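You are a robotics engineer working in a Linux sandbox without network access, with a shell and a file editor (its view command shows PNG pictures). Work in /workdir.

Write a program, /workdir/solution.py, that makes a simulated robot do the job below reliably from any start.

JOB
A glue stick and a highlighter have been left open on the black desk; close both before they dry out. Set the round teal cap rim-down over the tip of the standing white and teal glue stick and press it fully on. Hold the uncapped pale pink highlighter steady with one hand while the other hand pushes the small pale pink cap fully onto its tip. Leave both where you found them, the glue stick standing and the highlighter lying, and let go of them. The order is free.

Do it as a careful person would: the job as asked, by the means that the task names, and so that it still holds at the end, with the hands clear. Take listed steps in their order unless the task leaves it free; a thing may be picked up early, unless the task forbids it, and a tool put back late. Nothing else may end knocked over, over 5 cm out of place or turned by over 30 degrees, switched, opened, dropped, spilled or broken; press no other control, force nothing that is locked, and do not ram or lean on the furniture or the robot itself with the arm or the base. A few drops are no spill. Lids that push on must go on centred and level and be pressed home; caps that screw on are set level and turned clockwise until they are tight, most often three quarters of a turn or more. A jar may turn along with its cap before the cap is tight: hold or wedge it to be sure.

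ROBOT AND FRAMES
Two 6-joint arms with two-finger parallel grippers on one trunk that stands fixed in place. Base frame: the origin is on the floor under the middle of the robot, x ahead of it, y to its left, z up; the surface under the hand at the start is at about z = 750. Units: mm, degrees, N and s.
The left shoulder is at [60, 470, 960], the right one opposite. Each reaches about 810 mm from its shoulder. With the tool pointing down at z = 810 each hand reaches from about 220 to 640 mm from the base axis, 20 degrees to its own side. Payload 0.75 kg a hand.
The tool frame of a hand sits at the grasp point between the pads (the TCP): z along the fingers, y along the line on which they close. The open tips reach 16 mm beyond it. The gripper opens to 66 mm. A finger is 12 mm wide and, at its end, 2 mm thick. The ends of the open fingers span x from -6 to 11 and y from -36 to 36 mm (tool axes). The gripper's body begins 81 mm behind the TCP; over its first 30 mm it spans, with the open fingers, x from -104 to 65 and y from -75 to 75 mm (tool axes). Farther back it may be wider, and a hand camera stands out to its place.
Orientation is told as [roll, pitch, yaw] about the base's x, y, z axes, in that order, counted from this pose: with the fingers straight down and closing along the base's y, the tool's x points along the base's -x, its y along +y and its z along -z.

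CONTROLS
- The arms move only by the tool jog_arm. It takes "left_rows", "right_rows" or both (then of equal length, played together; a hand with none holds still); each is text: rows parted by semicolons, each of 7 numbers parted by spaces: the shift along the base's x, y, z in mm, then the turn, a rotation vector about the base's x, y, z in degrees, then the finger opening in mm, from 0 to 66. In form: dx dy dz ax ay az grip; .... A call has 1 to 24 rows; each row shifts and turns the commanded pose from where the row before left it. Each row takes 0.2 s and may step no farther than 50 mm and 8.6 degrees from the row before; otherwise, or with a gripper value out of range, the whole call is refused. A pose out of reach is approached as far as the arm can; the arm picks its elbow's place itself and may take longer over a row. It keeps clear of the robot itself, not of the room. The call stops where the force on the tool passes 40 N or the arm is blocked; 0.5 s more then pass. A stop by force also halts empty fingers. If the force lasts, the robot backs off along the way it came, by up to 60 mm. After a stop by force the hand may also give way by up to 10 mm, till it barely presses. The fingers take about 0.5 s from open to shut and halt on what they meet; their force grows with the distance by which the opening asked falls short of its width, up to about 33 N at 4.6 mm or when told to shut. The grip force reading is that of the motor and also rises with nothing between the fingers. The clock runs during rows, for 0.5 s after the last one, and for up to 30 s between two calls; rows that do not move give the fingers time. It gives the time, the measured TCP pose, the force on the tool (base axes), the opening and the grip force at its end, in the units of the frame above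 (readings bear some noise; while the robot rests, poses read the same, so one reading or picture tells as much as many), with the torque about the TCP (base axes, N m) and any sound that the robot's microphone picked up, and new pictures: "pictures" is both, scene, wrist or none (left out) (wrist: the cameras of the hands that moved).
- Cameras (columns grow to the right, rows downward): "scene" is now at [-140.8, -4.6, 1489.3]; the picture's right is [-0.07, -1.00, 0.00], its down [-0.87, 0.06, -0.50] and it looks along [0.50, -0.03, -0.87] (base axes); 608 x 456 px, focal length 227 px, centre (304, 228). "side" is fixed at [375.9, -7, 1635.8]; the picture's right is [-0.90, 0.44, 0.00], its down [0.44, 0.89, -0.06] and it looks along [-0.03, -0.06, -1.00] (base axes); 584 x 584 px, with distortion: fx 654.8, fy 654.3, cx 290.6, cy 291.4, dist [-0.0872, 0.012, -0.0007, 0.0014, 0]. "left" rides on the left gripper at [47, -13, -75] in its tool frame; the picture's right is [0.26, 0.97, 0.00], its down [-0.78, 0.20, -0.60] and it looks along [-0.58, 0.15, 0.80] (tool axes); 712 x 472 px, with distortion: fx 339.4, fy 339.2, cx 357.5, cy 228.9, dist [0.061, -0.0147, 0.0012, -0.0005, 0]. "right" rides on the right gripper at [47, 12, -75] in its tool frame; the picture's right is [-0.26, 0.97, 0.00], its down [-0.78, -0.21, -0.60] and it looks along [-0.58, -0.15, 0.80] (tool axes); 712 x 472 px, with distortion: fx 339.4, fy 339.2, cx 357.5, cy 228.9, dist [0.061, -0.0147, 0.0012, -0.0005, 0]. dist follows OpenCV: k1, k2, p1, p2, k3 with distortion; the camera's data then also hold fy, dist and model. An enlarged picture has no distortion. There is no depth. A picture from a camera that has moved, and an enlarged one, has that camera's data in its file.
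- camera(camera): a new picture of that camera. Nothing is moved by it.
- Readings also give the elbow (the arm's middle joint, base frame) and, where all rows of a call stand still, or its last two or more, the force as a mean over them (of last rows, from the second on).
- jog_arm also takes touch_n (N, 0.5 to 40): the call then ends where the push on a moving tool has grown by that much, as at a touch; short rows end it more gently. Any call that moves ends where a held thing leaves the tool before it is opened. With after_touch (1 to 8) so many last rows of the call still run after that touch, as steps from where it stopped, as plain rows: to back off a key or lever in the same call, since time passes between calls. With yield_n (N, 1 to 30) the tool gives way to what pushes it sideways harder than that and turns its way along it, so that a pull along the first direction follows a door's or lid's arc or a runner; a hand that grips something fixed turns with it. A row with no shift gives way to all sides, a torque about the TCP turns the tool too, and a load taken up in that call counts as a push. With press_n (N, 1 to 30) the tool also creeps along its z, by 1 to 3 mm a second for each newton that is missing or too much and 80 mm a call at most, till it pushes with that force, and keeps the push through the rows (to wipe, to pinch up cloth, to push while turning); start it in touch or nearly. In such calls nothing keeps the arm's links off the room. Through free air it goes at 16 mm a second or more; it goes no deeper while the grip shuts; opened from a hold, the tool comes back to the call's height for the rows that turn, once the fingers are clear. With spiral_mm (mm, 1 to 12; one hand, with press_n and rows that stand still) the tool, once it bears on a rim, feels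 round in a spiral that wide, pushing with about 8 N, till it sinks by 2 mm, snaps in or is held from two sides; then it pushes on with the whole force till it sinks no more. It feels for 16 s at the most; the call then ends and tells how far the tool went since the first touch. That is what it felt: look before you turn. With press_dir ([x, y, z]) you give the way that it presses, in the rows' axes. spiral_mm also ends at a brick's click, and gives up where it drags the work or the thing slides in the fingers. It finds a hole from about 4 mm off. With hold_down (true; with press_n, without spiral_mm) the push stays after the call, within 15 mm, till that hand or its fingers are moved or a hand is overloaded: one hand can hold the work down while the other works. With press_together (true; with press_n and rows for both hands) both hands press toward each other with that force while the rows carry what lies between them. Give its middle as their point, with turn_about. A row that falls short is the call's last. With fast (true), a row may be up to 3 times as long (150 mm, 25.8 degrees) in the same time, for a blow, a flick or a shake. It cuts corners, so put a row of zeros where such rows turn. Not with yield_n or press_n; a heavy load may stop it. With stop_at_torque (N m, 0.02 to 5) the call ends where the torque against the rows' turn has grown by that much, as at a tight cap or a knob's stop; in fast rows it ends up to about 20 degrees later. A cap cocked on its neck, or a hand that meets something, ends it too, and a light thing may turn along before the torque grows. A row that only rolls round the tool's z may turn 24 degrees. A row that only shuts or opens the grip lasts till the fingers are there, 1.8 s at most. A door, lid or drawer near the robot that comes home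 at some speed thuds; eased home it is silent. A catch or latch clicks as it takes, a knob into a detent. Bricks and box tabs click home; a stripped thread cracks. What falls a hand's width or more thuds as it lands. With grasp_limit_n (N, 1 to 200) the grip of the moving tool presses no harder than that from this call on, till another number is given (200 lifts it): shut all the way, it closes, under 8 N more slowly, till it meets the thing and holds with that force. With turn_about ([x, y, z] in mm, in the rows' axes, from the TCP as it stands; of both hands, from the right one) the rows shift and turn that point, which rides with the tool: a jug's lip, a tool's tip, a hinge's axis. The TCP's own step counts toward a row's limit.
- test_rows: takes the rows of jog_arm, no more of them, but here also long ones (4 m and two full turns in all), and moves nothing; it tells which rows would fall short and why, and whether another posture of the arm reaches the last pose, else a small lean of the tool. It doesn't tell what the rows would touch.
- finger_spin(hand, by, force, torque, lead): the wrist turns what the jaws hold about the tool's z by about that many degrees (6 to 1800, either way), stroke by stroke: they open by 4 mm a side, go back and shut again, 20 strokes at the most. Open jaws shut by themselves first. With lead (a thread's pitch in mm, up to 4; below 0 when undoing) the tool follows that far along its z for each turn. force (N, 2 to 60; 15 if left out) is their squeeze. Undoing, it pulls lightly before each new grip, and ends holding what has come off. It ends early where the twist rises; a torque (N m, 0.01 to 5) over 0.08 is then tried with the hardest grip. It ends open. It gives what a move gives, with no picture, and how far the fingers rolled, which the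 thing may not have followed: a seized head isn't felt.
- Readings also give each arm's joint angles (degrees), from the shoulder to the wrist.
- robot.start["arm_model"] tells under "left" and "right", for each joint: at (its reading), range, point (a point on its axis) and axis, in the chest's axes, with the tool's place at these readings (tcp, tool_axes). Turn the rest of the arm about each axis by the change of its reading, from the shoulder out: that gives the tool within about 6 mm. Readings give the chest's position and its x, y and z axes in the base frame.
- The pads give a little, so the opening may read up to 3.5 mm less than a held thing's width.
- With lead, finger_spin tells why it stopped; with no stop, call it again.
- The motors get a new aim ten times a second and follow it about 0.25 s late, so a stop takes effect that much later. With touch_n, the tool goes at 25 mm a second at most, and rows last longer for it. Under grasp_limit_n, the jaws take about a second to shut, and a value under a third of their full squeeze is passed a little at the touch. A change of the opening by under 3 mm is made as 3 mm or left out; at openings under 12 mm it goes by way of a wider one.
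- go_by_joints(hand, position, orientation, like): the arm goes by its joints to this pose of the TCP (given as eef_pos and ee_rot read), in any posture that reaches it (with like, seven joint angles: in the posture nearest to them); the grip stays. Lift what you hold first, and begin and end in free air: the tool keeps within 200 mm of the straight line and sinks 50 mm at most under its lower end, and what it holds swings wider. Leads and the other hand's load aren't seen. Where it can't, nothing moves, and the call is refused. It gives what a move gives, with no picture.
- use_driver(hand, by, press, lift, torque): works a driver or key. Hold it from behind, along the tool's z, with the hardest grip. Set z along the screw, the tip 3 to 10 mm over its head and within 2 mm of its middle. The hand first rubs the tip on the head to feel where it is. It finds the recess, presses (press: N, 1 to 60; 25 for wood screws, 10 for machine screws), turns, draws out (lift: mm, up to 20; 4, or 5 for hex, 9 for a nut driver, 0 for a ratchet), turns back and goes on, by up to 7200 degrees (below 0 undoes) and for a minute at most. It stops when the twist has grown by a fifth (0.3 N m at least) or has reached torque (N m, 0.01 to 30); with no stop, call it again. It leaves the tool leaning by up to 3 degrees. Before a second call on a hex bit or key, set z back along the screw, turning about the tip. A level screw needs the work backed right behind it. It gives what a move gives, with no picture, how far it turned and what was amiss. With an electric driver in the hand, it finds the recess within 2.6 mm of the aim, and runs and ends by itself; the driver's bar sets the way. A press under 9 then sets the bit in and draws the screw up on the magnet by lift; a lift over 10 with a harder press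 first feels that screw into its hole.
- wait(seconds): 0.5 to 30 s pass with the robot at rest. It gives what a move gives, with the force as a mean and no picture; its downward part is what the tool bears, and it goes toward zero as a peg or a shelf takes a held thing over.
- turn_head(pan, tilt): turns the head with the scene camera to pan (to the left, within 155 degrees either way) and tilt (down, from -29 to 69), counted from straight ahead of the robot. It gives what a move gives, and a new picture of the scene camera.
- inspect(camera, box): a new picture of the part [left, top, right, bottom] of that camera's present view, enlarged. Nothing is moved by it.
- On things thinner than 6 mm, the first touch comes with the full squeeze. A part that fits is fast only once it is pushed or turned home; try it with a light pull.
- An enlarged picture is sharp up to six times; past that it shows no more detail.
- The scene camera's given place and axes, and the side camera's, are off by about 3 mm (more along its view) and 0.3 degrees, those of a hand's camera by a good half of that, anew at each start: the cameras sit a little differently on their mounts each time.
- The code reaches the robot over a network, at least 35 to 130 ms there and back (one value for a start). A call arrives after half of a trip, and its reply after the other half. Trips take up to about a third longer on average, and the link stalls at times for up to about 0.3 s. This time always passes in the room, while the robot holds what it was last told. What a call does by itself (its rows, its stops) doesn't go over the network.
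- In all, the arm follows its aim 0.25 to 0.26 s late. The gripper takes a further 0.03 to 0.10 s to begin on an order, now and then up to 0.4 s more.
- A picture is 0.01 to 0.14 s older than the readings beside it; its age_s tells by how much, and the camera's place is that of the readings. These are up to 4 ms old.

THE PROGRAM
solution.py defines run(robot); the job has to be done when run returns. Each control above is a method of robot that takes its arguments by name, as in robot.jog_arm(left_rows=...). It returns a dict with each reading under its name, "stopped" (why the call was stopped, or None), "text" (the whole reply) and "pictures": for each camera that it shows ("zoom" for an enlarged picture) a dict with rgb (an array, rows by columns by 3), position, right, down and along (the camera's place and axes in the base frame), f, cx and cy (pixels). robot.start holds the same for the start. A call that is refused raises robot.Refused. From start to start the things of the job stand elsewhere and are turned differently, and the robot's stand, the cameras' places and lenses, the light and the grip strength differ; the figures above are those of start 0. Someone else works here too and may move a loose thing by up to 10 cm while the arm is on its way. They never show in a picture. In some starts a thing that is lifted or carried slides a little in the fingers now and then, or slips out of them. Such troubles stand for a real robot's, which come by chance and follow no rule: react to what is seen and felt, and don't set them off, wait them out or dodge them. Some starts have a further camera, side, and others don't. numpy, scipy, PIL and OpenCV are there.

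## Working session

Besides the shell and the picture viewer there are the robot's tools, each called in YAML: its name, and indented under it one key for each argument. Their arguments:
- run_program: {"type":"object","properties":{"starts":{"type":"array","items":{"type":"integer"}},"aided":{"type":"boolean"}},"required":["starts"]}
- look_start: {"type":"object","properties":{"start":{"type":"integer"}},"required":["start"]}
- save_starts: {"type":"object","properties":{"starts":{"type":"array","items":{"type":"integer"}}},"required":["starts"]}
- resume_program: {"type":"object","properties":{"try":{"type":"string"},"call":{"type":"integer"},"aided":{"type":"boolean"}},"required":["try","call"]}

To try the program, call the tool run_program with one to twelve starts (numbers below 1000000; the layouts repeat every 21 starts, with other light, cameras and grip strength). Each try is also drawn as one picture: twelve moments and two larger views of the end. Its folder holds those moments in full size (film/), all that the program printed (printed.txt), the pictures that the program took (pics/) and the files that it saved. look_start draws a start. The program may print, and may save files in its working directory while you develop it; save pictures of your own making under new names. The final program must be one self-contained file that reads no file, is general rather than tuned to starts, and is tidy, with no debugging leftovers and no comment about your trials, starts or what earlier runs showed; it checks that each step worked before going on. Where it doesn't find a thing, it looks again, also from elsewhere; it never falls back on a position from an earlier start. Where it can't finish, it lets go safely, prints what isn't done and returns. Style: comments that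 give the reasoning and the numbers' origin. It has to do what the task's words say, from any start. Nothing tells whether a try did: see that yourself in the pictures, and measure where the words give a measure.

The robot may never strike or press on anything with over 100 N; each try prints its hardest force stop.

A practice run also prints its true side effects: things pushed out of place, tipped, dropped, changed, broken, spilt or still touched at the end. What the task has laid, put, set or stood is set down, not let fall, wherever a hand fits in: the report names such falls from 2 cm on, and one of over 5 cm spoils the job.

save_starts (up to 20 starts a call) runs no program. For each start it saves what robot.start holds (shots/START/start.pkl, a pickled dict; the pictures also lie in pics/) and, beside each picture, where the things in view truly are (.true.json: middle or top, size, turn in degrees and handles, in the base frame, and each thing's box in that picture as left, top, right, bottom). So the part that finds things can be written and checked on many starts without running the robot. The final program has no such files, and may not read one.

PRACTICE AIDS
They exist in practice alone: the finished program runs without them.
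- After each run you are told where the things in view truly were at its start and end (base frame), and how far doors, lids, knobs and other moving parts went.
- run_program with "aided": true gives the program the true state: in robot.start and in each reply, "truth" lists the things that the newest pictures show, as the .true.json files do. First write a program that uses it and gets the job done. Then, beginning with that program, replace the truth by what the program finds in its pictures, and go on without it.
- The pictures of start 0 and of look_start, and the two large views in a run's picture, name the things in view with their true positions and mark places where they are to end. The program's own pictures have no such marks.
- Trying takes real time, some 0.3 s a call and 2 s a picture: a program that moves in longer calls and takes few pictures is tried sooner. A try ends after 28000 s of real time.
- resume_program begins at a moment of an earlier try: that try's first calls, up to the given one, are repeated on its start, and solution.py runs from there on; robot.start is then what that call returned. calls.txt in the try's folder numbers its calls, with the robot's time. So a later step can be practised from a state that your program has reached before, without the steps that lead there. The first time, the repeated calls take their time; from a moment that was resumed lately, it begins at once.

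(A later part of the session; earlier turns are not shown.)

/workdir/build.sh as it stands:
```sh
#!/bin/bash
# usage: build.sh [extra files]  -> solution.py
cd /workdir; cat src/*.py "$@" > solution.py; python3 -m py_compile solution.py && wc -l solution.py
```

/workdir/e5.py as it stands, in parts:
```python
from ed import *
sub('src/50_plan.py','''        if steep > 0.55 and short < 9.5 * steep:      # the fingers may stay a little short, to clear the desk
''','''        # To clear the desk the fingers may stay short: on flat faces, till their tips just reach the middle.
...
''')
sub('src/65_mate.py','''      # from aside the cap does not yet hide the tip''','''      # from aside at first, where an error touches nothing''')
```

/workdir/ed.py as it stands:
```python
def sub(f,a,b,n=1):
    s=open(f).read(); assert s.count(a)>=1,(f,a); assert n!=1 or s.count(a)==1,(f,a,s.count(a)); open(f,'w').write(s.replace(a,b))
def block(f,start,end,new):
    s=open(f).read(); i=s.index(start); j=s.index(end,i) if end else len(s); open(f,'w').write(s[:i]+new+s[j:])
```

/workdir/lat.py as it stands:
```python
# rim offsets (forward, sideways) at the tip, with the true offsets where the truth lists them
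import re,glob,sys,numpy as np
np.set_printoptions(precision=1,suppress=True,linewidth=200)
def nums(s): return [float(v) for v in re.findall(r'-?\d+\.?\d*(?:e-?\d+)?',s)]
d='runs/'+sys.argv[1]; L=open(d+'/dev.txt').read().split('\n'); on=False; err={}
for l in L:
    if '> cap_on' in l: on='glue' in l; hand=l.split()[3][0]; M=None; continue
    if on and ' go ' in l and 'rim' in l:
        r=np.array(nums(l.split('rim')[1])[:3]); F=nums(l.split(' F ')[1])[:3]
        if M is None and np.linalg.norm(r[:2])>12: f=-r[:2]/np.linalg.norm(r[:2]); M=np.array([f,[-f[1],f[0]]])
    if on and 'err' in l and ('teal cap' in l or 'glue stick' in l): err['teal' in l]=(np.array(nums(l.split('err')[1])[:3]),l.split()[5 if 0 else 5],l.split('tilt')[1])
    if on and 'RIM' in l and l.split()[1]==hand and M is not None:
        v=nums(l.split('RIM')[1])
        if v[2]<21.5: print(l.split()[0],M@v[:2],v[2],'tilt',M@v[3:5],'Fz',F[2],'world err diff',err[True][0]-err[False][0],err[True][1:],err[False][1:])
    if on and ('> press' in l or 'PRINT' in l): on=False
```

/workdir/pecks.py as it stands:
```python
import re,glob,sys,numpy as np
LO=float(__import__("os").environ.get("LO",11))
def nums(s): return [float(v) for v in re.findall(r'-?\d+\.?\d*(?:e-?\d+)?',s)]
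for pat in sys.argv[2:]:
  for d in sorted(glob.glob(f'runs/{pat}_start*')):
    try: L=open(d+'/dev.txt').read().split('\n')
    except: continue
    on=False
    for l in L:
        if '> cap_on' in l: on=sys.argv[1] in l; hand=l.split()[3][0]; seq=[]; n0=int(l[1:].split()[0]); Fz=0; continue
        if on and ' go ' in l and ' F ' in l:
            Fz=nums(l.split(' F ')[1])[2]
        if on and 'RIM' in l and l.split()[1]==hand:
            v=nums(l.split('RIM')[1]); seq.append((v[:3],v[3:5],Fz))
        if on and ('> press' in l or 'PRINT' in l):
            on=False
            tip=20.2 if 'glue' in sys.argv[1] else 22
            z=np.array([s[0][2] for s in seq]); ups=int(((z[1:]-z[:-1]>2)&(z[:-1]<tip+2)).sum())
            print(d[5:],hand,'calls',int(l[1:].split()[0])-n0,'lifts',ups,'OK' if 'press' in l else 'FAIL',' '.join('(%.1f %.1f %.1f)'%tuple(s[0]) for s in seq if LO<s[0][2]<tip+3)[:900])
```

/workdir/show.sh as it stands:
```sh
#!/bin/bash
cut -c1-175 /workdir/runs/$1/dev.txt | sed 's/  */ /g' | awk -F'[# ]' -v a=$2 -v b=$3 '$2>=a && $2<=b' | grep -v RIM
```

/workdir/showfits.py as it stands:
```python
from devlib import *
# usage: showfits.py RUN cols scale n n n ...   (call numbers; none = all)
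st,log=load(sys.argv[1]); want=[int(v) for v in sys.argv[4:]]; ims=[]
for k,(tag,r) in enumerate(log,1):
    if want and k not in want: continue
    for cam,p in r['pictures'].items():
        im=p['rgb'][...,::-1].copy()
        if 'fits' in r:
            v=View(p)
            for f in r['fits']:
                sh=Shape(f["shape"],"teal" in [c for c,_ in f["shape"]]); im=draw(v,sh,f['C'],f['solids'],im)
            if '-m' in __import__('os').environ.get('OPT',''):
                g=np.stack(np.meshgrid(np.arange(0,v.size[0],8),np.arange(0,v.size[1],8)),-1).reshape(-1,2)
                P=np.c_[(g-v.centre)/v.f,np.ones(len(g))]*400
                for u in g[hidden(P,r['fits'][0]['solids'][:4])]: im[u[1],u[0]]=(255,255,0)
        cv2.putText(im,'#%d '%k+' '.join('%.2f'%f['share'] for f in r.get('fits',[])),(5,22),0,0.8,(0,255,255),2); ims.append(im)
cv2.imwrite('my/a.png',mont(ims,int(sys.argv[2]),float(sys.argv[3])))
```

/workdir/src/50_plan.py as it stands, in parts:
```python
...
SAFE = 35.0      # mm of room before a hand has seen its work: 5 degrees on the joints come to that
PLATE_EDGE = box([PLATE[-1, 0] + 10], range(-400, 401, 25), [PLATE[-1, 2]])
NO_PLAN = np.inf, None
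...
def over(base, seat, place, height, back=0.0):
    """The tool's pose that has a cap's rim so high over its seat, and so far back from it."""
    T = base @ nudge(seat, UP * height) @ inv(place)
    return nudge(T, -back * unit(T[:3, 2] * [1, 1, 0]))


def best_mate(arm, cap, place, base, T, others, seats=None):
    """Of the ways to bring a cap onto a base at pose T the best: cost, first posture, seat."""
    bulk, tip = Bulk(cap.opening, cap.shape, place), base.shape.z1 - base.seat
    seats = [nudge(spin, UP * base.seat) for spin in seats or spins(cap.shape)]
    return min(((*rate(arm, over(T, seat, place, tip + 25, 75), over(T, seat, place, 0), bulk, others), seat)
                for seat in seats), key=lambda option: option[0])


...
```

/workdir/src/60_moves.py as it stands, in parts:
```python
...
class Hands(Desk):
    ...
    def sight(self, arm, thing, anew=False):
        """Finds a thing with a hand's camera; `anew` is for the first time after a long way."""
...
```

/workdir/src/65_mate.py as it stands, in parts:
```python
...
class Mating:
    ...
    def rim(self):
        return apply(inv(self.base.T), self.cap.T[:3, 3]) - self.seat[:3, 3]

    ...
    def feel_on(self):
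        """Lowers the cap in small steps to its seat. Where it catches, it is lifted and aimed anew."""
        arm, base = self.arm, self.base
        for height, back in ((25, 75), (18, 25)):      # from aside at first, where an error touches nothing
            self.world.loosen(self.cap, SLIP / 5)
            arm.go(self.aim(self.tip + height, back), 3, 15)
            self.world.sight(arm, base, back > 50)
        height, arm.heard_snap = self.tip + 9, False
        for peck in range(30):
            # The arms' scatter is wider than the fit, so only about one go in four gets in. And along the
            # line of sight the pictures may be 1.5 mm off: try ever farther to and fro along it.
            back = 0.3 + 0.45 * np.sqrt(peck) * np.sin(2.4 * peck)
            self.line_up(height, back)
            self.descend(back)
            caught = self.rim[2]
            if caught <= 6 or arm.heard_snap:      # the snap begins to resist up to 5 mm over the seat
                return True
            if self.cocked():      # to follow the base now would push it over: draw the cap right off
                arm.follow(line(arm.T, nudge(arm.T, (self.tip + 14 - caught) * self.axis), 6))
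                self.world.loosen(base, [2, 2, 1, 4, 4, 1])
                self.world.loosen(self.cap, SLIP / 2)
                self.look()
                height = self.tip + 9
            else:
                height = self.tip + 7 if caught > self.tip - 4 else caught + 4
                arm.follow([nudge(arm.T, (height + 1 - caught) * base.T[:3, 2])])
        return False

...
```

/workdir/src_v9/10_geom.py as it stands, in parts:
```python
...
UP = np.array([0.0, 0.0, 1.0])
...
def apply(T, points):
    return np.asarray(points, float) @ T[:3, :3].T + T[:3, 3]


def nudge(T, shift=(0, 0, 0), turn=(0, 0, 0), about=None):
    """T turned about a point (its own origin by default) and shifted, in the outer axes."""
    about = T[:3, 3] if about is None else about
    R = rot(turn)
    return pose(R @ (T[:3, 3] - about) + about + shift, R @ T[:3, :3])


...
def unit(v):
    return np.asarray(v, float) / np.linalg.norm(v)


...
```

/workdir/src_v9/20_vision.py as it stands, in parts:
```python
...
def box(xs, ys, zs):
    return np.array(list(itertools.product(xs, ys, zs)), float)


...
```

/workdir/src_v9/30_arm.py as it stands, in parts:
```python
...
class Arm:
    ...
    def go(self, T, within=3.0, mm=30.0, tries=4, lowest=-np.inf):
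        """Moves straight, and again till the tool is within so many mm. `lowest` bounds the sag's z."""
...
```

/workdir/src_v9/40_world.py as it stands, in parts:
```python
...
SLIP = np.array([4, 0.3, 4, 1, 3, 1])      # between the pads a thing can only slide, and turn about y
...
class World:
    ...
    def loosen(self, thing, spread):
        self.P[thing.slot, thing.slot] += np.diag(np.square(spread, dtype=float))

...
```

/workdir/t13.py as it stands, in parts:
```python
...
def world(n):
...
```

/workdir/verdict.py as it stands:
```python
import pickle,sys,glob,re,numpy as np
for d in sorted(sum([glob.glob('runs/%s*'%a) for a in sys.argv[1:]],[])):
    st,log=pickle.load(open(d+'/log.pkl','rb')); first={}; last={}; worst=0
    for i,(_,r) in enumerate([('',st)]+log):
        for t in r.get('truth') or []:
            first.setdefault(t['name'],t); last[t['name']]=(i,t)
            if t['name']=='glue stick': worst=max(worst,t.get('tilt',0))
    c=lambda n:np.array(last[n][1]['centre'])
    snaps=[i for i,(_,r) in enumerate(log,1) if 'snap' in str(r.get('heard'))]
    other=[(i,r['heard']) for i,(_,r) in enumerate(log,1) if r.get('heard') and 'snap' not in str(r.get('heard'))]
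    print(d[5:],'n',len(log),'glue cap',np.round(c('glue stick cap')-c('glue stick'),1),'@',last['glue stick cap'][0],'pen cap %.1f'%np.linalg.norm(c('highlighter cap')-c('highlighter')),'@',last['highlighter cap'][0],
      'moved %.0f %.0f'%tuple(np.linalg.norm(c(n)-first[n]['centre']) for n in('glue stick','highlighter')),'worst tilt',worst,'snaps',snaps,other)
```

run_program:
  starts: [70,72,81,83,84,85]
  aided: true

```text
start 70: the program ran to its end; ended at 395 s after 405 calls; force stops 1, the hardest at 40 N; side effects: none; picture: runs/041_start70/film.png
truly, at the start (base frame, mm): glue stick middle [396.0, -3.0, 791.0], turned -84.0 degrees; highlighter middle [258.0, -81.0, 756.0], turned -45.0 degrees; bead bracelet middle [450.0, -200.0, 755.0], turned -135.0 degrees; glue stick cap middle [417.0, 78.0, 767.0], turned -135.0 degrees; highlighter cap middle [311.0, -71.0, 768.0], turned -135.0 degrees; flower ruler middle [442.0, -266.0, 751.0], turned -134.0 degrees; review notepad middle [372.0, -305.0, 752.0], turned -134.0 degrees; reading sticker middle [504.0, -158.0, 750.0], turned -135.0 degrees; bouquet sticker middle [502.0, -242.0, 750.0], turned -135.0 degrees; library card sticker middle [542.0, -203.0, 750.0], turned -135.0 degrees; dark rose sticker middle [470.0, -349.0, 750.0], turned -135.0 degrees; blossom note pack middle [556.0, -105.0, 751.0], turned -135.0 degrees; cushion sticker middle [441.0, -387.0, 750.0], turned -135.0 degrees; book coaster middle [533.0, -347.0, 752.0], turned -135.0 degrees; chilli sticker sheet middle [296.0, -395.0, 750.0], its own corners [[275.0, -289.0, 750.0], [189.0, -377.0, 751.0], [318.0, -502.0, 750.0], [404.0, -413.0, 750.0]], 100% lying open; potion sticker middle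 [596.0, -221.0, 750.0], turned -135.0 degrees
truly, at the end (base frame, mm): glue stick middle [396.0, -2.0, 791.0], turned -87.0 degrees; highlighter middle [263.0, -75.0, 756.0], turned -44.0 degrees; chilli sticker sheet middle [296.0, -395.0, 750.0], its own corners [[275.0, -289.0, 750.0], [189.0, -377.0, 751.0], [318.0, -502.0, 750.0], [404.0, -413.0, 750.0]], 100% lying open; review notepad middle [372.0, -305.0, 752.0], turned -134.0 degrees; tube cap middle [281.0, -457.0, 764.0], turned 42.0 degrees; cushion sticker middle [441.0, -387.0, 750.0], turned -135.0 degrees; flower ruler middle [442.0, -266.0, 751.0], turned -134.0 degrees; hand cream tube middle [317.0, -499.0, 760.0], turned 42.0 degrees; eye patch sachet middle [201.0, -463.0, 754.0], turned -130.0 degrees; dark rose sticker middle [470.0, -349.0, 750.0], turned -135.0 degrees; bead bracelet middle [450.0, -200.0, 755.0], turned -135.0 degrees; tweezer arm middle [468.0, -443.0, 754.0], turned to -0.0 degrees (shut 0.0, open 3.0); tweezers middle [469.0, -449.0, 751.0], turned -42.0 degrees; rose bookmark middle [459.0, -469.0, 751.0], its own corners [[415.0, -401.0, 751.0], [387.0, -431.0, 750.0], [503.0, -537.0, 750.0], [530.0, -506.0, 750.0]], 100% lying open; index tab pack middle [416.0, -520.0, 751.0], turned -136.0 degrees; bouquet sticker middle [502.0, -242.0, 750.0], turned -135.0 degrees
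truly, parts that move: tweezer arm turns from 0 (shut) to 3 (open) degrees: -0 at the start, -0 to -0 on the way, -0 at the end
#173 Beginning anew: the pink cap slipped out of the left hand.
#260 Beginning anew: the left arm was stopped: stopped in row 1 (left hand): the force on the tool passed its limit at 40 N (the readings are from after the stop); the commanded pose is now the measured one.
real 612s cpu 128s

start 72: the program ran to its end; ended at 235 s after 256 calls; force stops 0; side effects: none; picture: runs/041_start72/film.png
truly, at the start (base frame, mm): glue stick middle [531.0, -23.0, 791.0], turned -115.0 degrees; highlighter middle [329.0, -81.0, 756.0], turned -45.0 degrees; highlighter cap middle [382.0, -71.0, 768.0], turned -135.0 degrees; glue stick cap middle [488.0, 78.0, 767.0], turned -135.0 degrees; review notepad middle [443.0, -305.0, 752.0], turned -134.0 degrees; bead bracelet middle [520.0, -200.0, 755.0], turned -135.0 degrees; flower ruler middle [513.0, -266.0, 751.0], turned -134.0 degrees; chilli sticker sheet middle [367.0, -395.0, 750.0], its own corners [[345.0, -289.0, 750.0], [260.0, -377.0, 751.0], [389.0, -502.0, 750.0], [474.0, -413.0, 750.0]], 100% lying open
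truly, at the end (base frame, mm): glue stick middle [531.0, -22.0, 791.0], turned -117.0 degrees; highlighter middle [330.0, -80.0, 756.0], turned -45.0 degrees; chilli sticker sheet middle [367.0, -395.0, 750.0], its own corners [[345.0, -289.0, 750.0], [260.0, -377.0, 751.0], [389.0, -502.0, 750.0], [474.0, -413.0, 750.0]], 100% lying open; tube cap middle [351.0, -457.0, 764.0], turned 42.0 degrees; review notepad middle [443.0, -305.0, 752.0], turned -134.0 degrees; eye patch sachet middle [272.0, -463.0, 754.0], turned -130.0 degrees; hand cream tube middle [388.0, -499.0, 760.0], turned 42.0 degrees; cushion sticker middle [511.0, -387.0, 750.0], turned -135.0 degrees; flower ruler middle [513.0, -266.0, 751.0], turned -134.0 degrees; face mask sachet middle [216.0, -533.0, 751.0], turned -133.0 degrees; lip mask sachet middle [359.0, -549.0, 752.0], turned -134.0 degrees; dark rose sticker middle [540.0, -349.0, 750.0], turned -135.0 degrees; bead bracelet middle [520.0, -200.0, 755.0], turned -135.0 degrees; index tab pack middle [487.0, -520.0, 751.0], turned -136.0 degrees; tweezer arm middle [538.0, -443.0, 754.0], turned to -0.0 degrees (shut 0.0, open 3.0); tweezers middle [539.0, -449.0, 751.0], turned -42.0 degrees
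truly, parts that move: tweezer arm turns from 0 (shut) to 3 (open) degrees: -0 at the start, -0 to -0 on the way, -0 at the end; ink pad lid turns from 0 (shut) to 180 (open) degrees: 180 at the start, 180 to 180 on the way, 180 at the end
#113 Beginning anew: the left hand is held up on its way.
real 354s cpu 53s

start 81: the program ran to its end; ended at 302 s after 301 calls; force stops 0; side effects: none; picture: runs/041_start81/film.png
truly, at the start (base frame, mm): glue stick middle [375.0, 18.0, 791.0], turned -151.0 degrees; highlighter middle [364.0, -116.0, 756.0], turned -45.0 degrees; highlighter cap middle [417.0, -106.0, 768.0], turned -135.0 degrees; bead bracelet middle [556.0, -236.0, 755.0], turned -135.0 degrees; glue stick cap middle [523.0, 43.0, 767.0], turned -135.0 degrees; review notepad middle [479.0, -340.0, 752.0], turned -134.0 degrees; flower ruler middle [548.0, -302.0, 751.0], turned -134.0 degrees; reading sticker middle [610.0, -193.0, 750.0], turned -135.0 degrees; bouquet sticker middle [608.0, -277.0, 750.0], turned -135.0 degrees; blossom note pack middle [662.0, -140.0, 751.0], turned -135.0 degrees; library card sticker middle [648.0, -238.0, 750.0], turned -135.0 degrees; chilli sticker sheet middle [402.0, -430.0, 750.0], its own corners [[381.0, -324.0, 750.0], [295.0, -413.0, 751.0], [424.0, -537.0, 750.0], [510.0, -448.0, 750.0]], 100% lying open; dark rose sticker middle [576.0, -384.0, 750.0], turned -135.0 degrees; cushion sticker middle [547.0, -422.0, 750.0], turned -135.0 degrees; coffee sticker middle [705.0, -181.0, 751.0], turned -135.0 degrees; tube cap middle [387.0, -492.0, 764.0], turned 42.0 degrees
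truly, at the end (base frame, mm): glue stick middle [376.0, 16.0, 791.0], turned -151.0 degrees; highlighter middle [364.0, -114.0, 756.0], turned -44.0 degrees; chilli sticker sheet middle [402.0, -430.0, 750.0], its own corners [[381.0, -324.0, 750.0], [295.0, -413.0, 751.0], [424.0, -537.0, 750.0], [510.0, -448.0, 750.0]], 100% lying open; tube cap middle [387.0, -492.0, 764.0], turned 42.0 degrees; eye patch sachet middle [307.0, -498.0, 754.0], turned -130.0 degrees; review notepad middle [479.0, -340.0, 752.0], turned -134.0 degrees; hand cream tube middle [424.0, -534.0, 760.0], turned 42.0 degrees; flower ruler middle [548.0, -302.0, 751.0], turned -134.0 degrees; face mask sachet middle [251.0, -568.0, 751.0], turned -133.0 degrees; cushion sticker middle [547.0, -422.0, 750.0], turned -135.0 degrees; bead bracelet middle [556.0, -236.0, 755.0], turned -135.0 degrees; glue stick cap middle [376.0, 16.0, 830.0], turned -149.0 degrees; lip mask sachet middle [394.0, -584.0, 752.0], turned -134.0 degrees; dark rose sticker middle [576.0, -384.0, 750.0], turned -135.0 degrees; highlighter cap middle [414.0, -63.0, 756.0], turned -162.0 degrees; index tab pack middle [522.0, -556.0, 751.0], turned -136.0 degrees
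truly, parts that move: tweezer arm turns from 0 (shut) to 3 (open) degrees: -0 at the start, -0 to -0 on the way, -0 at the end
#102 Beginning anew: the pink cap slipped out of the left hand.
real 454s cpu 97s

start 83: the program ran to its end; ended at 479 s after 247 calls; force stops 0; side effects: none; picture: runs/041_start83/film.png
truly, at the start (base frame, mm): glue stick middle [439.0, 67.0, 791.0], turned 56.0 degrees; highlighter middle [364.0, -116.0, 756.0], turned -45.0 degrees; highlighter cap middle [417.0, -106.0, 768.0], turned -135.0 degrees; glue stick cap middle [523.0, 42.0, 767.0], turned -135.0 degrees; bead bracelet middle [556.0, -236.0, 755.0], turned -135.0 degrees; review notepad middle [478.0, -340.0, 752.0], turned -134.0 degrees; reading sticker middle [610.0, -194.0, 750.0], turned -135.0 degrees; flower ruler middle [548.0, -302.0, 751.0], turned -134.0 degrees; blossom note pack middle [662.0, -140.0, 751.0], turned -135.0 degrees; bouquet sticker middle [608.0, -277.0, 750.0], turned -135.0 degrees; library card sticker middle [648.0, -239.0, 750.0], turned -135.0 degrees; chilli sticker sheet middle [402.0, -430.0, 750.0], its own corners [[381.0, -324.0, 750.0], [295.0, -413.0, 751.0], [424.0, -537.0, 750.0], [510.0, -448.0, 750.0]], 100% lying open
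truly, at the end (base frame, mm): glue stick middle [439.0, 67.0, 791.0], turned 55.0 degrees; highlighter middle [364.0, -116.0, 756.0], turned -45.0 degrees; chilli sticker sheet middle [402.0, -430.0, 750.0], its own corners [[381.0, -324.0, 750.0], [295.0, -413.0, 751.0], [424.0, -537.0, 750.0], [510.0, -448.0, 750.0]], 100% lying open; tube cap middle [387.0, -492.0, 764.0], turned 42.0 degrees; eye patch sachet middle [307.0, -498.0, 754.0], turned -130.0 degrees; review notepad middle [478.0, -340.0, 752.0], turned -134.0 degrees; glue stick cap middle [439.0, 67.0, 830.0], turned -174.0 degrees; hand cream tube middle [424.0, -534.0, 760.0], turned 42.0 degrees; highlighter cap middle [411.0, -106.0, 756.0], turned 39.0 degrees; flower ruler middle [548.0, -302.0, 751.0], turned -134.0 degrees; face mask sachet middle [251.0, -568.0, 751.0], turned -133.0 degrees; cushion sticker middle [547.0, -422.0, 750.0], turned -135.0 degrees; bead bracelet middle [556.0, -236.0, 755.0], turned -135.0 degrees; lip mask sachet middle [394.0, -584.0, 752.0], turned -134.0 degrees; dark rose sticker middle [576.0, -384.0, 750.0], turned -135.0 degrees; index tab pack middle [522.0, -556.0, 751.0], turned -136.0 degrees
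#132 Beginning anew: the pink cap slipped out of the left hand.
#146 Beginning anew: there is no safe way to take the pink cap.
#155 Beginning anew: there is no safe way to take the pink cap.
#164 Beginning anew: there is no safe way to take the pink cap.
#173 Beginning anew: there is no safe way to take the pink cap.
#182 Beginning anew: there is no safe way to take the pink cap.
#191 Beginning anew: there is no safe way to take the pink cap.
#200 Beginning anew: there is no safe way to take the pink cap.
#209 Beginning anew: there is no safe way to take the pink cap.
#218 Beginning anew: there is no safe way to take the pink cap.
#227 Beginning anew: there is no safe way to take the pink cap.
#237 Beginning anew: there is no safe way to take the pink cap.
#247 Not done: the highlighter is not closed.
real 820s cpu 368s

start 84: the program ran to its end; ended at 390 s after 440 calls; force stops 0; side effects: none; picture: runs/041_start84/film.png
truly, at the start (base frame, mm): glue stick middle [494.0, -74.0, 791.0], turned 92.0 degrees; highlighter middle [364.0, -116.0, 756.0], turned -45.0 degrees; glue stick cap middle [523.0, 42.0, 767.0], turned -135.0 degrees; highlighter cap middle [417.0, -106.0, 768.0], turned -135.0 degrees; review notepad middle [478.0, -340.0, 752.0], turned -134.0 degrees; bead bracelet middle [556.0, -236.0, 755.0], turned -135.0 degrees; flower ruler middle [548.0, -302.0, 751.0], turned -134.0 degrees; chilli sticker sheet middle [402.0, -430.0, 750.0], its own corners [[381.0, -324.0, 750.0], [295.0, -413.0, 751.0], [424.0, -537.0, 750.0], [510.0, -448.0, 750.0]], 100% lying open; bouquet sticker middle [608.0, -277.0, 750.0], turned -135.0 degrees; reading sticker middle [610.0, -194.0, 750.0], turned -135.0 degrees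; tube cap middle [387.0, -492.0, 764.0], turned 42.0 degrees; dark rose sticker middle [576.0, -384.0, 750.0], turned -135.0 degrees; cushion sticker middle [547.0, -422.0, 750.0], turned -135.0 degrees; library card sticker middle [648.0, -239.0, 750.0], turned -135.0 degrees; eye patch sachet middle [307.0, -498.0, 754.0], turned -130.0 degrees; hand cream tube middle [424.0, -534.0, 760.0], turned 42.0 degrees
truly, at the end (base frame, mm): glue stick middle [493.0, -74.0, 791.0], turned 90.0 degrees; highlighter middle [363.0, -117.0, 756.0], turned -45.0 degrees; chilli sticker sheet middle [402.0, -430.0, 750.0], its own corners [[381.0, -324.0, 750.0], [295.0, -413.0, 751.0], [424.0, -537.0, 750.0], [510.0, -448.0, 750.0]], 100% lying open; tube cap middle [387.0, -492.0, 764.0], turned 42.0 degrees; review notepad middle [478.0, -340.0, 752.0], turned -134.0 degrees; eye patch sachet middle [307.0, -498.0, 754.0], turned -130.0 degrees; hand cream tube middle [424.0, -534.0, 760.0], turned 42.0 degrees; flower ruler middle [548.0, -302.0, 751.0], turned -134.0 degrees; glue stick cap middle [493.0, -74.0, 830.0], turned -170.0 degrees; face mask sachet middle [251.0, -568.0, 751.0], turned -133.0 degrees; cushion sticker middle [547.0, -422.0, 750.0], turned -135.0 degrees; bead bracelet middle [556.0, -236.0, 755.0], turned -135.0 degrees; dark rose sticker middle [576.0, -384.0, 750.0], turned -135.0 degrees; highlighter cap middle [414.0, -67.0, 756.0], turned 135.0 degrees; lip mask sachet middle [394.0, -584.0, 752.0], turned -134.0 degrees; bouquet sticker middle [608.0, -277.0, 750.0], turned -135.0 degrees
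truly, parts that move: tweezer arm turns from 0 (shut) to 3 (open) degrees: -0 at the start, -0 to -0 on the way, -0 at the end; ink pad lid turns from 0 (shut) to 180 (open) degrees: 180 at the start, 180 to 180 on the way, 180 at the end
#135 Beginning anew: the left hand is held up on its way.
#236 Beginning anew: the highlighter is not where it was.
real 594s cpu 90s

start 85: the program ran to its end; ended at 453 s after 468 calls; force stops 0; side effects: none; picture: runs/041_start85/film.png
truly, at the start (base frame, mm): glue stick middle [454.0, -28.0, 791.0], turned 95.0 degrees; highlighter middle [329.0, -81.0, 756.0], turned -45.0 degrees; highlighter cap middle [382.0, -71.0, 768.0], turned -135.0 degrees; bead bracelet middle [520.0, -200.0, 755.0], turned -135.0 degrees; review notepad middle [443.0, -305.0, 752.0], turned -134.0 degrees; flower ruler middle [513.0, -266.0, 751.0], turned -134.0 degrees; glue stick cap middle [488.0, 78.0, 767.0], turned -135.0 degrees; reading sticker middle [574.0, -158.0, 750.0], turned -135.0 degrees; chilli sticker sheet middle [367.0, -395.0, 750.0], its own corners [[345.0, -289.0, 750.0], [260.0, -377.0, 751.0], [389.0, -502.0, 750.0], [474.0, -413.0, 750.0]], 100% lying open; bouquet sticker middle [573.0, -242.0, 750.0], turned -135.0 degrees; blossom note pack middle [626.0, -105.0, 751.0], turned -135.0 degrees; library card sticker middle [612.0, -203.0, 750.0], turned -135.0 degrees; dark rose sticker middle [540.0, -349.0, 750.0], turned -135.0 degrees; cushion sticker middle [511.0, -387.0, 750.0], turned -135.0 degrees; tube cap middle [351.0, -457.0, 764.0], turned 42.0 degrees; eye patch sachet middle [272.0, -463.0, 754.0], turned -130.0 degrees
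truly, at the end (base frame, mm): glue stick middle [453.0, -27.0, 791.0], turned 95.0 degrees; highlighter middle [331.0, -78.0, 756.0], turned -45.0 degrees; chilli sticker sheet middle [367.0, -395.0, 750.0], its own corners [[345.0, -289.0, 750.0], [260.0, -377.0, 751.0], [389.0, -502.0, 750.0], [474.0, -413.0, 750.0]], 100% lying open; tube cap middle [351.0, -457.0, 764.0], turned 42.0 degrees; eye patch sachet middle [272.0, -463.0, 754.0], turned -130.0 degrees; review notepad middle [443.0, -305.0, 752.0], turned -134.0 degrees; hand cream tube middle [388.0, -499.0, 760.0], turned 42.0 degrees; cushion sticker middle [511.0, -387.0, 750.0], turned -135.0 degrees; flower ruler middle [513.0, -266.0, 751.0], turned -134.0 degrees; face mask sachet middle [216.0, -533.0, 751.0], turned -133.0 degrees; lip mask sachet middle [359.0, -549.0, 752.0], turned -134.0 degrees; dark rose sticker middle [540.0, -349.0, 750.0], turned -135.0 degrees; bead bracelet middle [520.0, -200.0, 755.0], turned -135.0 degrees; index tab pack middle [487.0, -520.0, 751.0], turned -136.0 degrees; tweezer arm middle [538.0, -443.0, 754.0], turned to -0.0 degrees (shut 0.0, open 3.0); tweezers middle [539.0, -449.0, 751.0], turned -42.0 degrees
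truly, parts that move: tweezer arm turns from 0 (shut) to 3 (open) degrees: -0 at the start, -0 to -0 on the way, -0 at the end
#272 Beginning anew: the pink cap slipped out of the left hand.
real 709s cpu 140s
```

```bash
cd /workdir; python3 verdict.py 041; for s in 70 72 81 83 84 85; do echo == $s; grep -h "PRINT\|DROP\|> pick\|> move\|> cap_on\|COCKED\|ends\|> press" runs/041_start$s/dev.txt | cut -c1-110 | uniq -f1 | head -24; done
```

```text
041_start70 n 405 glue cap [ 0.  0. 39.] @ 400 pen cap 71.4 @ 400 moved 1 8 worst tilt 3 snaps [125, 370] []
041_start72 n 256 glue cap [ 0.  0. 39.] @ 251 pen cap 71.4 @ 251 moved 1 1 worst tilt 3 snaps [78, 226] []
041_start81 n 301 glue cap [ 0.  0. 39.] @ 301 pen cap 71.4 @ 301 moved 2 2 worst tilt 1 snaps [64, 270] []
041_start83 n 247 glue cap [ 0.  0. 39.] @ 247 pen cap 48.1 @ 247 moved 0 0 worst tilt 2 snaps [96] []
041_start84 n 440 glue cap [ 0.  0. 39.] @ 440 pen cap 71.4 @ 440 moved 1 1 worst tilt 3 snaps [100, 411] []
041_start85 n 466 glue cap [ 0.  0. 39.] @ 461 pen cap 70.7 @ 461 moved 1 4 worst tilt 3 snaps [231, 436] []
== 70
#11 > pick left teal cap
#36 > cap_on left glue stick
#123 > press
#137 > pick left pink cap
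#171 DROP pink cap [326.7 -82.3 841.5]
#173 PRINT Beginning anew: the pink cap slipped out of the left hand.
#187    ends pink cap [-0.8  0.5 -0. ]
#187 > move left pink cap
#187 > pick left pink cap
#238    ends pink cap [0. 1. 0.]
#238 > pick left pink cap
#260 PRINT Beginning anew: the left arm was stopped: stopped in row 1 (left hand): the force on the tool passe
#274    ends pink cap [-0.  1.  0.]
#274 > pick left pink cap
#296 > pick right highlighter
#332 > cap_on left highlighter
#366 > press
== 72
#11 > pick left teal cap
#29 > cap_on left glue stick
#72 > press
#90 > pick left pink cap
#113 PRINT Beginning anew: the left hand is held up on its way.
#140 > pick left pink cap
#164 > pick right highlighter
#198 > cap_on left highlighter
#224 > press
== 81
#11 > pick left teal cap
#28 > cap_on left glue stick
#60 > press
#76 > pick left pink cap
#100 DROP pink cap [ 419.3 -119.7  821.5]
#102 PRINT Beginning anew: the pink cap slipped out of the left hand.
#116    ends pink cap [-0.6  0.8  0. ]
#116 > move right pink cap
#116 > pick right pink cap
#169    ends pink cap [-0.  1.  0.]
#169 > pick left pink cap
#195 > pick right highlighter
#231 > cap_on left highlighter
#268 > press
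== 83
#11 > pick right teal cap
#29 > cap_on right glue stick
#94 > press
#108 > pick left pink cap
#130 DROP pink cap [391.9 -80.5 803.3]
#132 PRINT Beginning anew: the pink cap slipped out of the left hand.
#146    ends pink cap [0.8 0.7 0. ]
#146 PRINT Beginning anew: there is no safe way to take the pink cap.
#155    ends pink cap [0.8 0.7 0. ]
#155 PRINT Beginning anew: there is no safe way to take the pink cap.
#164    ends pink cap [0.8 0.7 0. ]
#164 PRINT Beginning anew: there is no safe way to take the pink cap.
#173    ends pink cap [0.8 0.6 0. ]
#173 PRINT Beginning anew: there is no safe way to take the pink cap.
#182    ends pink cap [0.8 0.7 0. ]
#182 PRINT Beginning anew: there is no safe way to take the pink cap.
#191    ends pink cap [0.8 0.7 0. ]
#191 PRINT Beginning anew: there is no safe way to take the pink cap.
#200    ends pink cap [0.8 0.7 0. ]
#200 PRINT Beginning anew: there is no safe way to take the pink cap.
#209    ends pink cap [0.8 0.7 0. ]
#209 PRINT Beginning anew: there is no safe way to take the pink cap.
#218    ends pink cap [0.8 0.7 0. ]
#218 PRINT Beginning anew: there is no safe way to take the pink cap.
== 84
#11 > pick left teal cap
#31 > cap_on left glue stick
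#94 > press
#112 > pick left pink cap
#135 PRINT Beginning anew: the left hand is held up on its way.
#164 > pick left pink cap
#193 > pick right highlighter
#226 > cap_on left highlighter
#236 PRINT Beginning anew: the highlighter is not where it was.
#288 > pick left pink cap
#317 > pick right highlighter
#360 > cap_on left highlighter
#407 > press
== 85
#11 > pick left teal cap
#31 > cap_on left glue stick
#227 > press
#243 > pick left pink cap
#270 DROP pink cap [400.9 -79.9 832.6]
#272 PRINT Beginning anew: the pink cap slipped out of the left hand.
#286    ends pink cap [-0.8  0.6  0. ]
#286 > move right pink cap
#286 > pick right pink cap
#336    ends pink cap [-0.  1.  0.]
#336 > pick left pink cap
#367 > pick right highlighter
#401 > cap_on left highlighter
#432 > press
```

```bash
cd /workdir; ./show.sh 041_start84 210 240 | cut -c1-170; python3 showfits.py 041_start84 3 0.6 224 231 232 233 235 236; python3 pecks.py glue 041 | cut -c1-60;  python3 lat.py 041_start85 | cut -c1-110
```

```text
#210 r highlighter ok 0.95 n100 [-0.1 0.1 0.1] [0.1 0.2 0.1] doubt [1.9 0.9] err [ 0.7 -2.8 0. ] tilt 90
#211 r grip 0 gap 10.9 33.0
#212 r highlighter ok 0.96 n100 [-2. 0.4 0.5] [-0.1 -0.2 0.9] doubt [2.8 2.1] err [ 0.5 -1.5 -0.1] tilt 90
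#212 > bring right
#212 > travel right
#213 r go [392.5 -95. 848.3] err [ 1.7 -1.3 -2.8 -0.1 0.3 0.2] F [-0.5 -1.3 -8.2] gap 10.8 
#217 r swung [429. -58.3 971. ] q [ 48.4 29.4 119. 1.1 -68.4 -1.4] off [-0.1 -0.6 0.2 -0.5 1.5 0.7] t 185.6
#217 > watch
#218 s glue stick ok 0.81 n100 [-0.1 -0.1 -0.1] [ 0.3 -0.1 -0. ] doubt [1.4 0.2] err [ 0.1 -2.9 7.4] tilt 0
#219 r highlighter ok 0.94 n100 [ 0. -0.2 0.5] [-0.2 -0.2 -0.5] doubt [1.5 1.2] err [ 1.4 -1.1 6.2] tilt 1
#220 s highlighter ok 0.88 n100 [ 0.3 8.1 -13.4] [1.3 0. 0.2] doubt [21. 4.1] err [-7.1 -1.8 6. ] tilt 1
#220 > lower right
#221 r go [424.1 -60.8 885.1] err [-0.2 0.2 3.4 0.3 -0.6 0. ] F [-8. -6.5 10.5] gap 10.8 
#222 r go [423.8 -61. 878. ] err [-0.4 -0.1 1.2 0.2 -0.3 0.1] F [-7.4 -5.4 10.3] gap 10.8 
#223 r go [422.4 -60.7 872.8] err [-1.8 0.2 1. 0.2 -0.1 0.2] F [-6. -6.2 9.4] gap 10.8 
#224 r go [423.1 -60.7 870. ] err [-1.1 0.3 3.3 0.6 -0.3 0.3] F [-7. -7.9 10.8] gap 10.8 
#225 r go [423.6 -60.3 869.9] err [-0.6 0.6 8.1 1.2 -0.9 0.3] F [-7.3 -7. 12.6] gap 10.8 
#226 r go [424.2 -59.4 870. ] err [-0. 1.5 3.2 0.7 -0.6 0.3] F [ 7.2 5.4 -12.4] gap 10.8 
#226 > cap_on left highlighter
#226 > bring left
#226 > travel left
#227 l go [604.9 127. 831.8] err [-1.1 0.7 -5.5 0.1 0.2 0.1] F [ 6.5 -5.3 -7.3] gap 10.8 
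#228 l swung [383.6 -4.8 982.4] q [ 58.7 21.5 83.5 -20. 41. 36.8] off [ 1.5 -0.6 2.4 -2.8 -4.9 -4.4] t 195.2
#228 > watch
#229 s glue stick ok 0.85 n100 [0.1 0.1 0. ] [0.1 0.6 0.7] doubt [1.4 0.2] err [ 0. -2.9 7.4] tilt 0
#230 l pink cap ok 0.84 n100 [-0. -0.1 0.3] [-0.1 0.7 -0.4] doubt [0.9 1.1] err [ 3.1 -0.8 -2.1] tilt 2
#231 l go [378.5 2.7 964.9] err [ 0. 1.4 0. 0.5 -0.3 0. ] F [ 9.7 -16.9 0.3] gap 10.8 
#232 l pink cap ok 0.86 n100 [-0.1 0. 0. ] [-0.2 1.1 -0.5] doubt [0.9 1.1] err [ 2.1 -0.3 -2.6] tilt 1
#232 l highlighter ok 0.67 n100 [ 2.8 23.5 19.1] [-3.2 2.9 -3.1] doubt [14.1 3.3] err [-2.8 -3.6 5.6] tilt 1
#233 l go [419.5 -30.5 949.8] err [-1.4 3.5 -5.6 0.1 0.5 0.1] F [-10.6 16.6 -3.5] gap 10.8 rim [ 1.7 28.6 34.2] 
#234 l go [421.1 -35.1 955. ] err [ 0.2 -1.1 -0.5 0.4 -0.1 0.1] F [-10.5 18.4 -2.6] gap 10.8 
#235 l pink cap ok 0.83 n100 [-0. 0. 0.] [-0.2 0. -0.1] doubt [1. 1.2] err [-10.4 -1.1 -16.5] tilt 3
#235 l highlighter NO 0.21 n100 [ 0.2 -2.6 4.9] [ 0.2 0.2 -0.7] doubt [11.6 3. ] err [-2.1 -3.9 5.9] tilt 1
#236 l pink cap ok 0.83 n100 [-0. 0. -0.1] [-0.1 0.1 -0.1] doubt [0.5 1.1] err [-10.5 -1.1 -16.5] tilt 3
#236 l highlighter NO 0.25 n100 [ 0.5 -2.4 1.1] [ 0.1 0.4 -0.2] doubt [11.6 3. ] err [-2.1 -3.9 5.9] tilt 1
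#236 PRINT Beginning anew: the highlighter is not where it was.
#236 > recover
#236 > stand_by left
#236 > travel left
#237 l go [ 423.6 -39.4 1012.2] err [ 2.5 -4.3 -2.8 0.2 0.1 0.1] F [-0.9 0.4 -9.3] gap 10.8 
#238 l swung [607.9 127.4 837.1] q [29.5 44.6 71.6 4.6 22.9 4.1] off [ 2.1 -0.4 3.6 0.2 -4. -9.4] t 205.9
#239 l go [605.6 126.4 816.6] err [-4.9 0.2 -3.7 0.2 0.2 -0.4] F [-15.6 10.8 4.3] gap 10.8 
#239 > survey
041_start70 l calls 87 lifts 5 OK (-3.0 1.1 19.8) (-1.0 0.7 
041_start72 l calls 43 lifts 1 OK (-1.8 0.2 20.3) (0.9 -0.1 
041_start81 l calls 32 lifts 0 OK (-0.5 0.7 19.4) (-0.9 1.2 
041_start83 r calls 65 lifts 3 OK (-1.5 -1.0 21.2) (-0.8 -0.
041_start84 l calls 63 lifts 4 OK (-1.7 0.7 19.3) (-0.6 -0.4
041_start85 l calls 196 lifts 13 OK (-1.0 0.7 19.0) (0.5 -0.
#51 [-1.1 -0.5] 19.0 tilt [0.1 0.1] Fz 8.1 world err diff [ 0.1 -1.6 -0.3] ('0.71', ' 1') ('0.96', ' 1')
#53 [0.7 0.2] 18.0 tilt [-1.2 -0.3] Fz 11.0 world err diff [ 1.1 -0.7  0.1] ('0.68', ' 2') ('0.95', ' 3')
#67 [-0.3 -0.3] 20.3 tilt [-0.3  0.1] Fz 0.6 world err diff [ 0.5  0.  -0.3] ('0.74', ' 1') ('0.96', ' 0')
#69 [0.1 0.1] 18.4 tilt [-1.1 -0.1] Fz 7.6 world err diff [ 1.8 -1.2 -0.7] ('0.70', ' 2') ('0.95', ' 1')
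#77 [ 1. -1.] 21.1 tilt [0. 0.] Fz 2.5 world err diff [ 0.  -0.7 -0.4] ('0.80', ' 1') ('0.95', ' 0')
#79 [ 1.6 -0.7] 19.4 tilt [-0.5 -0.1] Fz 9.6 world err diff [ 1.4 -1.1 -1. ] ('0.70', ' 1') ('0.93', ' 1')
#81 [ 2.1 -0.7] 19.0 tilt [-0.9 -0.1] Fz 12.2 world err diff [ 0.4 -0.9 -1.3] ('0.76', ' 1') ('0.93', ' 0')
#98 [-1.1 -0.4] 19.4 tilt [-0.1 -0.1] Fz 2.7 world err diff [ 0.  -0.3 -0.3] ('0.67', ' 1') ('0.95', ' 0')
#100 [-0.1 -0.2] 18.6 tilt [-1.  0.] Fz 9.1 world err diff [ 0.9 -0.3 -0.6] ('0.66', ' 0') ('0.96', ' 1')
#109 [ 1. -1.] 21.0 tilt [-0.2 -0.1] Fz -1.3 world err diff [-0.5 -0.3 -0.9] ('0.76', ' 1') ('0.94', ' 0')
#111 [ 1.4 -0.2] 18.8 tilt [-0.8 -0.5] Fz 2.3 world err diff [-0.1 -1.6 -0.5] ('0.72', ' 1') ('0.94', ' 1')
#113 [ 0.5 -0.2] 19.3 tilt [-0.4 -0.2] Fz 8.8 world err diff [ 0.   0.1 -0.9] ('0.75', ' 0') ('0.95', ' 1')
#121 [-0.3 -1.3] 19.3 tilt [-0.1  0.1] Fz 2.1 world err diff [-0.4 -0.4 -0.5] ('0.72', ' 1') ('0.96', ' 0')
#123 [ 0.1 -0.6] 19.0 tilt [-0.5 -0.1] Fz 7.0 world err diff [ 0.9 -0.4 -0.3] ('0.70', ' 0') ('0.95', ' 1')
#135 [-1.8  0.3] 19.5 tilt [-0.1 -0. ] Fz 3.2 world err diff [ 0.3 -0.4 -1. ] ('0.68', ' 1') ('0.97', ' 0')
#137 [-0.7 -0.2] 18.9 tilt [-0.8  0.1] Fz 10.0 world err diff [ 0.5 -1.6 -0.3] ('0.68', ' 0') ('0.96', ' 1')
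#145 [1.4 0.6] 19.1 tilt [-0.2  0.2] Fz 5.5 world err diff [ 0.5  0.1 -0.7] ('0.78', ' 0') ('0.94', ' 0')
#147 [1.5 0.5] 19.3 tilt [-0.5  0.1] Fz 3.2 world err diff [ 1.2 -0.2 -0.4] ('0.79', ' 0') ('0.95', ' 0')
#163 [-1.7 -0.4] 19.4 tilt [0.2 0.2] Fz 3.0 world err diff [ 0.8 -1.  -0.2] ('0.69', ' 1') ('0.96', ' 0')
#165 [-1.4 -0.4] 19.2 tilt [-0.1  0.2] Fz 9.2 world err diff [ 1.  -0.3 -0.3] ('0.66', ' 0') ('0.97', ' 1')
#176 [-0.7 -0.9] 19.4 tilt [-0.1  0.1] Fz 6.0 world err diff [ 0.7 -1.1 -0.3] ('0.69', ' 0') ('0.96', ' 0')
#178 [ 0.  -0.4] 18.8 tilt [-0.6 -0.1] Fz 8.7 world err diff [ 0.  -0.4 -0.5] ('0.71', ' 1') ('0.96', ' 1')
#186 [ 0.4 -0.6] 19.4 tilt [-0.   0.1] Fz 6.0 world err diff [ 0.7 -0.8 -0.3] ('0.73', ' 0') ('0.95', ' 0')
#188 [1.6 1.9] 18.1 tilt [-0.7 -0.8] Fz 10.3 world err diff [ 2.7 -0.4  0.6] ('0.74', ' 1') ('0.93', ' 3')
#194 [-3.1  0.7] 19.7 tilt [-0.1  0.2] Fz -0.1 world err diff [ 0.6 -0.2 -1. ] ('0.70', ' 0') ('0.96', ' 0')
#196 [-1.6 -0.3] 18.7 tilt [-1.6 -0.1] Fz 7.9 world err diff [ 0.1 -1.3  0. ] ('0.68', ' 1') ('0.96', ' 2')
#206 [1.2 0.2] 19.1 tilt [-0.4  0.3] Fz 7.4 world err diff [ 0.5 -1.5 -1.5] ('0.73', ' 0') ('0.93', ' 1')
#208 [1.3 0.2] 19.0 tilt [-0.8  0.5] Fz 9.8 world err diff [ 0.6 -0.5 -1.8] ('0.72', ' 1') ('0.93', ' 2')
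#221 [-0.7  0.2] 16.5 tilt [ 0.2 -0. ] Fz 1.5 world err diff [ 0.8 -0.4 -0.1] ('0.69', ' 0') ('0.96', ' 1')
#223 [-0.2  0.4] 12.0 tilt [0.1 0. ] Fz 5.3 world err diff [-0.1 -1.  -0.7] ('0.67', ' 0') ('0.96', ' 0')
#225 [0.6 0.4] 7.4 tilt [0. 0.] Fz 5.7 world err diff [ 0.8 -0.5  0.1] ('0.65', ' 0') ('0.96', ' 0')
#227 [-0.2 -0.3] 1.1 tilt [-0.1 -0. ] Fz 6.3 world err diff [-1.1  0.1 -1. ] ('0.66', ' 0') ('0.94', ' 0')
```

View /workdir/my/a.png

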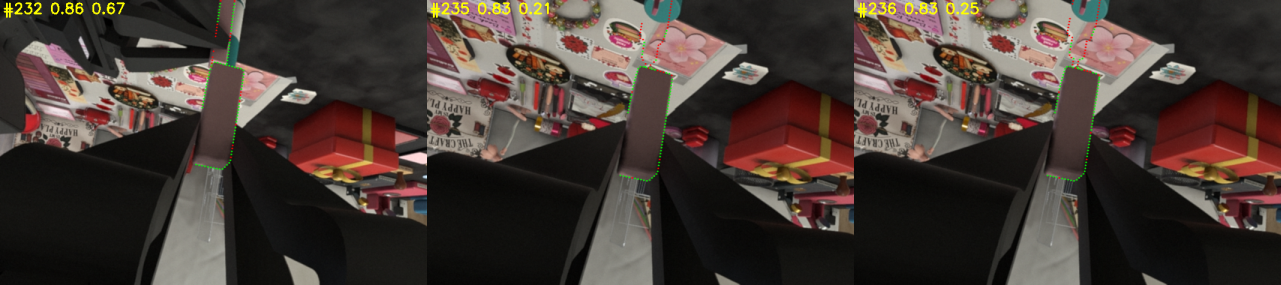

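```bash
cd /workdir; cat > e6.py <<'EOF'
from ed import *
sub('src/50_plan.py','''def best_mate(arm, cap, place, base, T, others, seats=None):''','''def vantage(arm, base, seat, place, tip, mm=65.0):
    """A pose so far back along the line on which the hand's camera sees the tip just under the cap's rim."""
    T = over(base, seat, place, tip + 15)
    return nudge(T, mm * unit((T @ arm.mount)[:3, 3] - apply(base @ seat, UP * tip)))


def best_mate(arm, cap, place, base, T, others, seats=None):''')
sub('src/50_plan.py','over(T, seat, place, tip + 25, 75)','vantage(arm, T, seat, place, tip)')
block('src/65_mate.py','        for height, back in ((25, 75), (18, 25)):','        height, arm.heard_snap = self.tip + 9, False','''        for mm in (FAR_LOOK, 18):
            self.world.loosen(self.cap, SLIP / 5)
            arm.go(vantage(arm, base.T, self.seat, self.cap.place, self.tip, mm), 3, 15)
            self.world.sight(arm, base, mm == FAR_LOOK)
''')
sub('src/50_plan.py','tip, mm=65.0):','tip, mm=FAR_LOOK):')
sub('src/50_plan.py','''PLATE_EDGE = box(''','''FAR_LOOK = SAFE + 30      # mm back from the tip, where a hand with a cap first looks for it
PLATE_EDGE = box(''')
EOF
cat ed.py; python3 e6.py; sed -n '/def feel_on/,/for peck/p' src/65_mate.py; awk 'length>120' src/*.py; ./benchall.sh -
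```

```text
def sub(f,a,b,n=1):
    s=open(f).read(); assert s.count(a)>=1,(f,a); assert n!=1 or s.count(a)==1,(f,a,s.count(a)); open(f,'w').write(s.replace(a,b))
def block(f,start,end,new):
    s=open(f).read(); i=s.index(start); j=s.index(end,i) if end else len(s); open(f,'w').write(s[:i]+new+s[j:])
    def feel_on(self):
        """Lowers the cap in small steps to its seat. Where it catches, it is lifted and aimed anew."""
        arm, base = self.arm, self.base
        for mm in (FAR_LOOK, 18):
            self.world.loosen(self.cap, SLIP / 5)
            arm.go(vantage(arm, base.T, self.seat, self.cap.place, self.tip, mm), 3, 15)
            self.world.sight(arm, base, mm == FAR_LOOK)
        height, arm.heard_snap = self.tip + 9, False
        for peck in range(30):
0  | l:teal@41 on[494 -74] e66 l:pink@41 r:high@98 on[435 -50] e80 | high 16 pick | top 227 12s 
1  | l:teal@25 on[454 -29] e64 l:pink@33 r:high@98 on[400 -50] e73 | glue 22 pick high 18 pick | top 231 12s 
2  | r:teal@41 on[569 -66] e82 l:pink@41 r:high@98 on[470 -50] e74 | high 16 pick | top 227 12s 
3  | r:teal@25 on[465 -105] e94 l:pink@41 r:high@98 on[400 -85] e75 | glue 19 pick high 17 pick | top 227 11s 
4  | l:teal@33 on[418 15] e95 r:pink@30 l:pink@33 r:high@98 on[470 -15] e71 | high 15 pick | top 231 43s 
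5  | l:teal@25 on[469  8] e72 l:pink@25 r:high@98 on[400 -15] e71 | high 19 travel | top 216 12s 
6  | l:teal@25 on[324 -20] e91 r:pink@30 l:pink@25 r:high@98 on[470 55] e72 | glue 20 lower high 13 pick | top 276 42s 
7  | l:teal@25 on[395 -2] e84 l:pink@25 r:high@98 on[365 -50] e66 | glue 21 pick high 20 travel | top 236 11s 
8  | l:teal@33 on[436 -18] e83 r:pink@30 l:pink@33 r:high@98 on[400 -50] e73 | glue 19 lower high 14 pick | top 232 43s 
9  | l:teal@41 on[530 -21] e72 l:pink@25 r:high@98 on[470 20] e67 | high 19 travel | top 257 12s 
10  | l:teal@25 on[392 38] e94 l:pink@33 r:high@98 on[470 20] e80 | glue 22 pick high 18 pick | top 232 12s 
11  | l:teal@33 on[462 -42] e71 l:pink@25 r:high@98 on[400 -15] e71 | high 17 travel | top 216 12s 
12  | l:teal@25 on[391 69] e101 l:pink@25 r:high@98 on[400 -15] e71 | high 18 travel | top 216 12s 
13  | l:teal@41 on[543 -8] e72 l:pink@41 r:high@98 on[470 -50] e74 | high 15 pick | top 247 12s 
14  | l:teal@33 on[388 -27] e90 r:pink@45 l:pink@41 r:high@98 on[400 -85] e75 | glue 20 lower high 15 pick | top 226 43s 
15  | r:teal@50 on[447 106] e76 l:pink@25 r:high@98 on[435 55] e83 | high 20 pick glue 7 pick | top 256 93s 
16  | l:teal@25 on[380 45] e98 l:pink@25 r:high@98 on[400 -15] e71 | glue 11 pick high 16 travel | top 216 13s 
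17  | l:teal@25 on[355 13] e94 r:pink@30 l:pink@41 r:high@98 on[365 -50] e87 | glue 19 lower high 16 pick | top 226 45s 
18  | l:teal@25 on[375 19] e92 l:pink@33 r:high@98 on[435 -15] e78 | glue 17 pick high 19 pick | top 232 12s 
19  | l:teal@50 on[445 60] e68 l:pink@41 r:high@98 on[435 -50] e80 | glue 16 pick high 16 pick | top 227 13s 
20  | r:teal@41 on[439 67] e81 l:pink@41 r:high@98 on[470 20] e90 | glue 13 pick high 18 pick | top 247 12s 
```

```bash
cd /workdir; ./build.sh dev_run.py
```

```text
1732 solution.py
```

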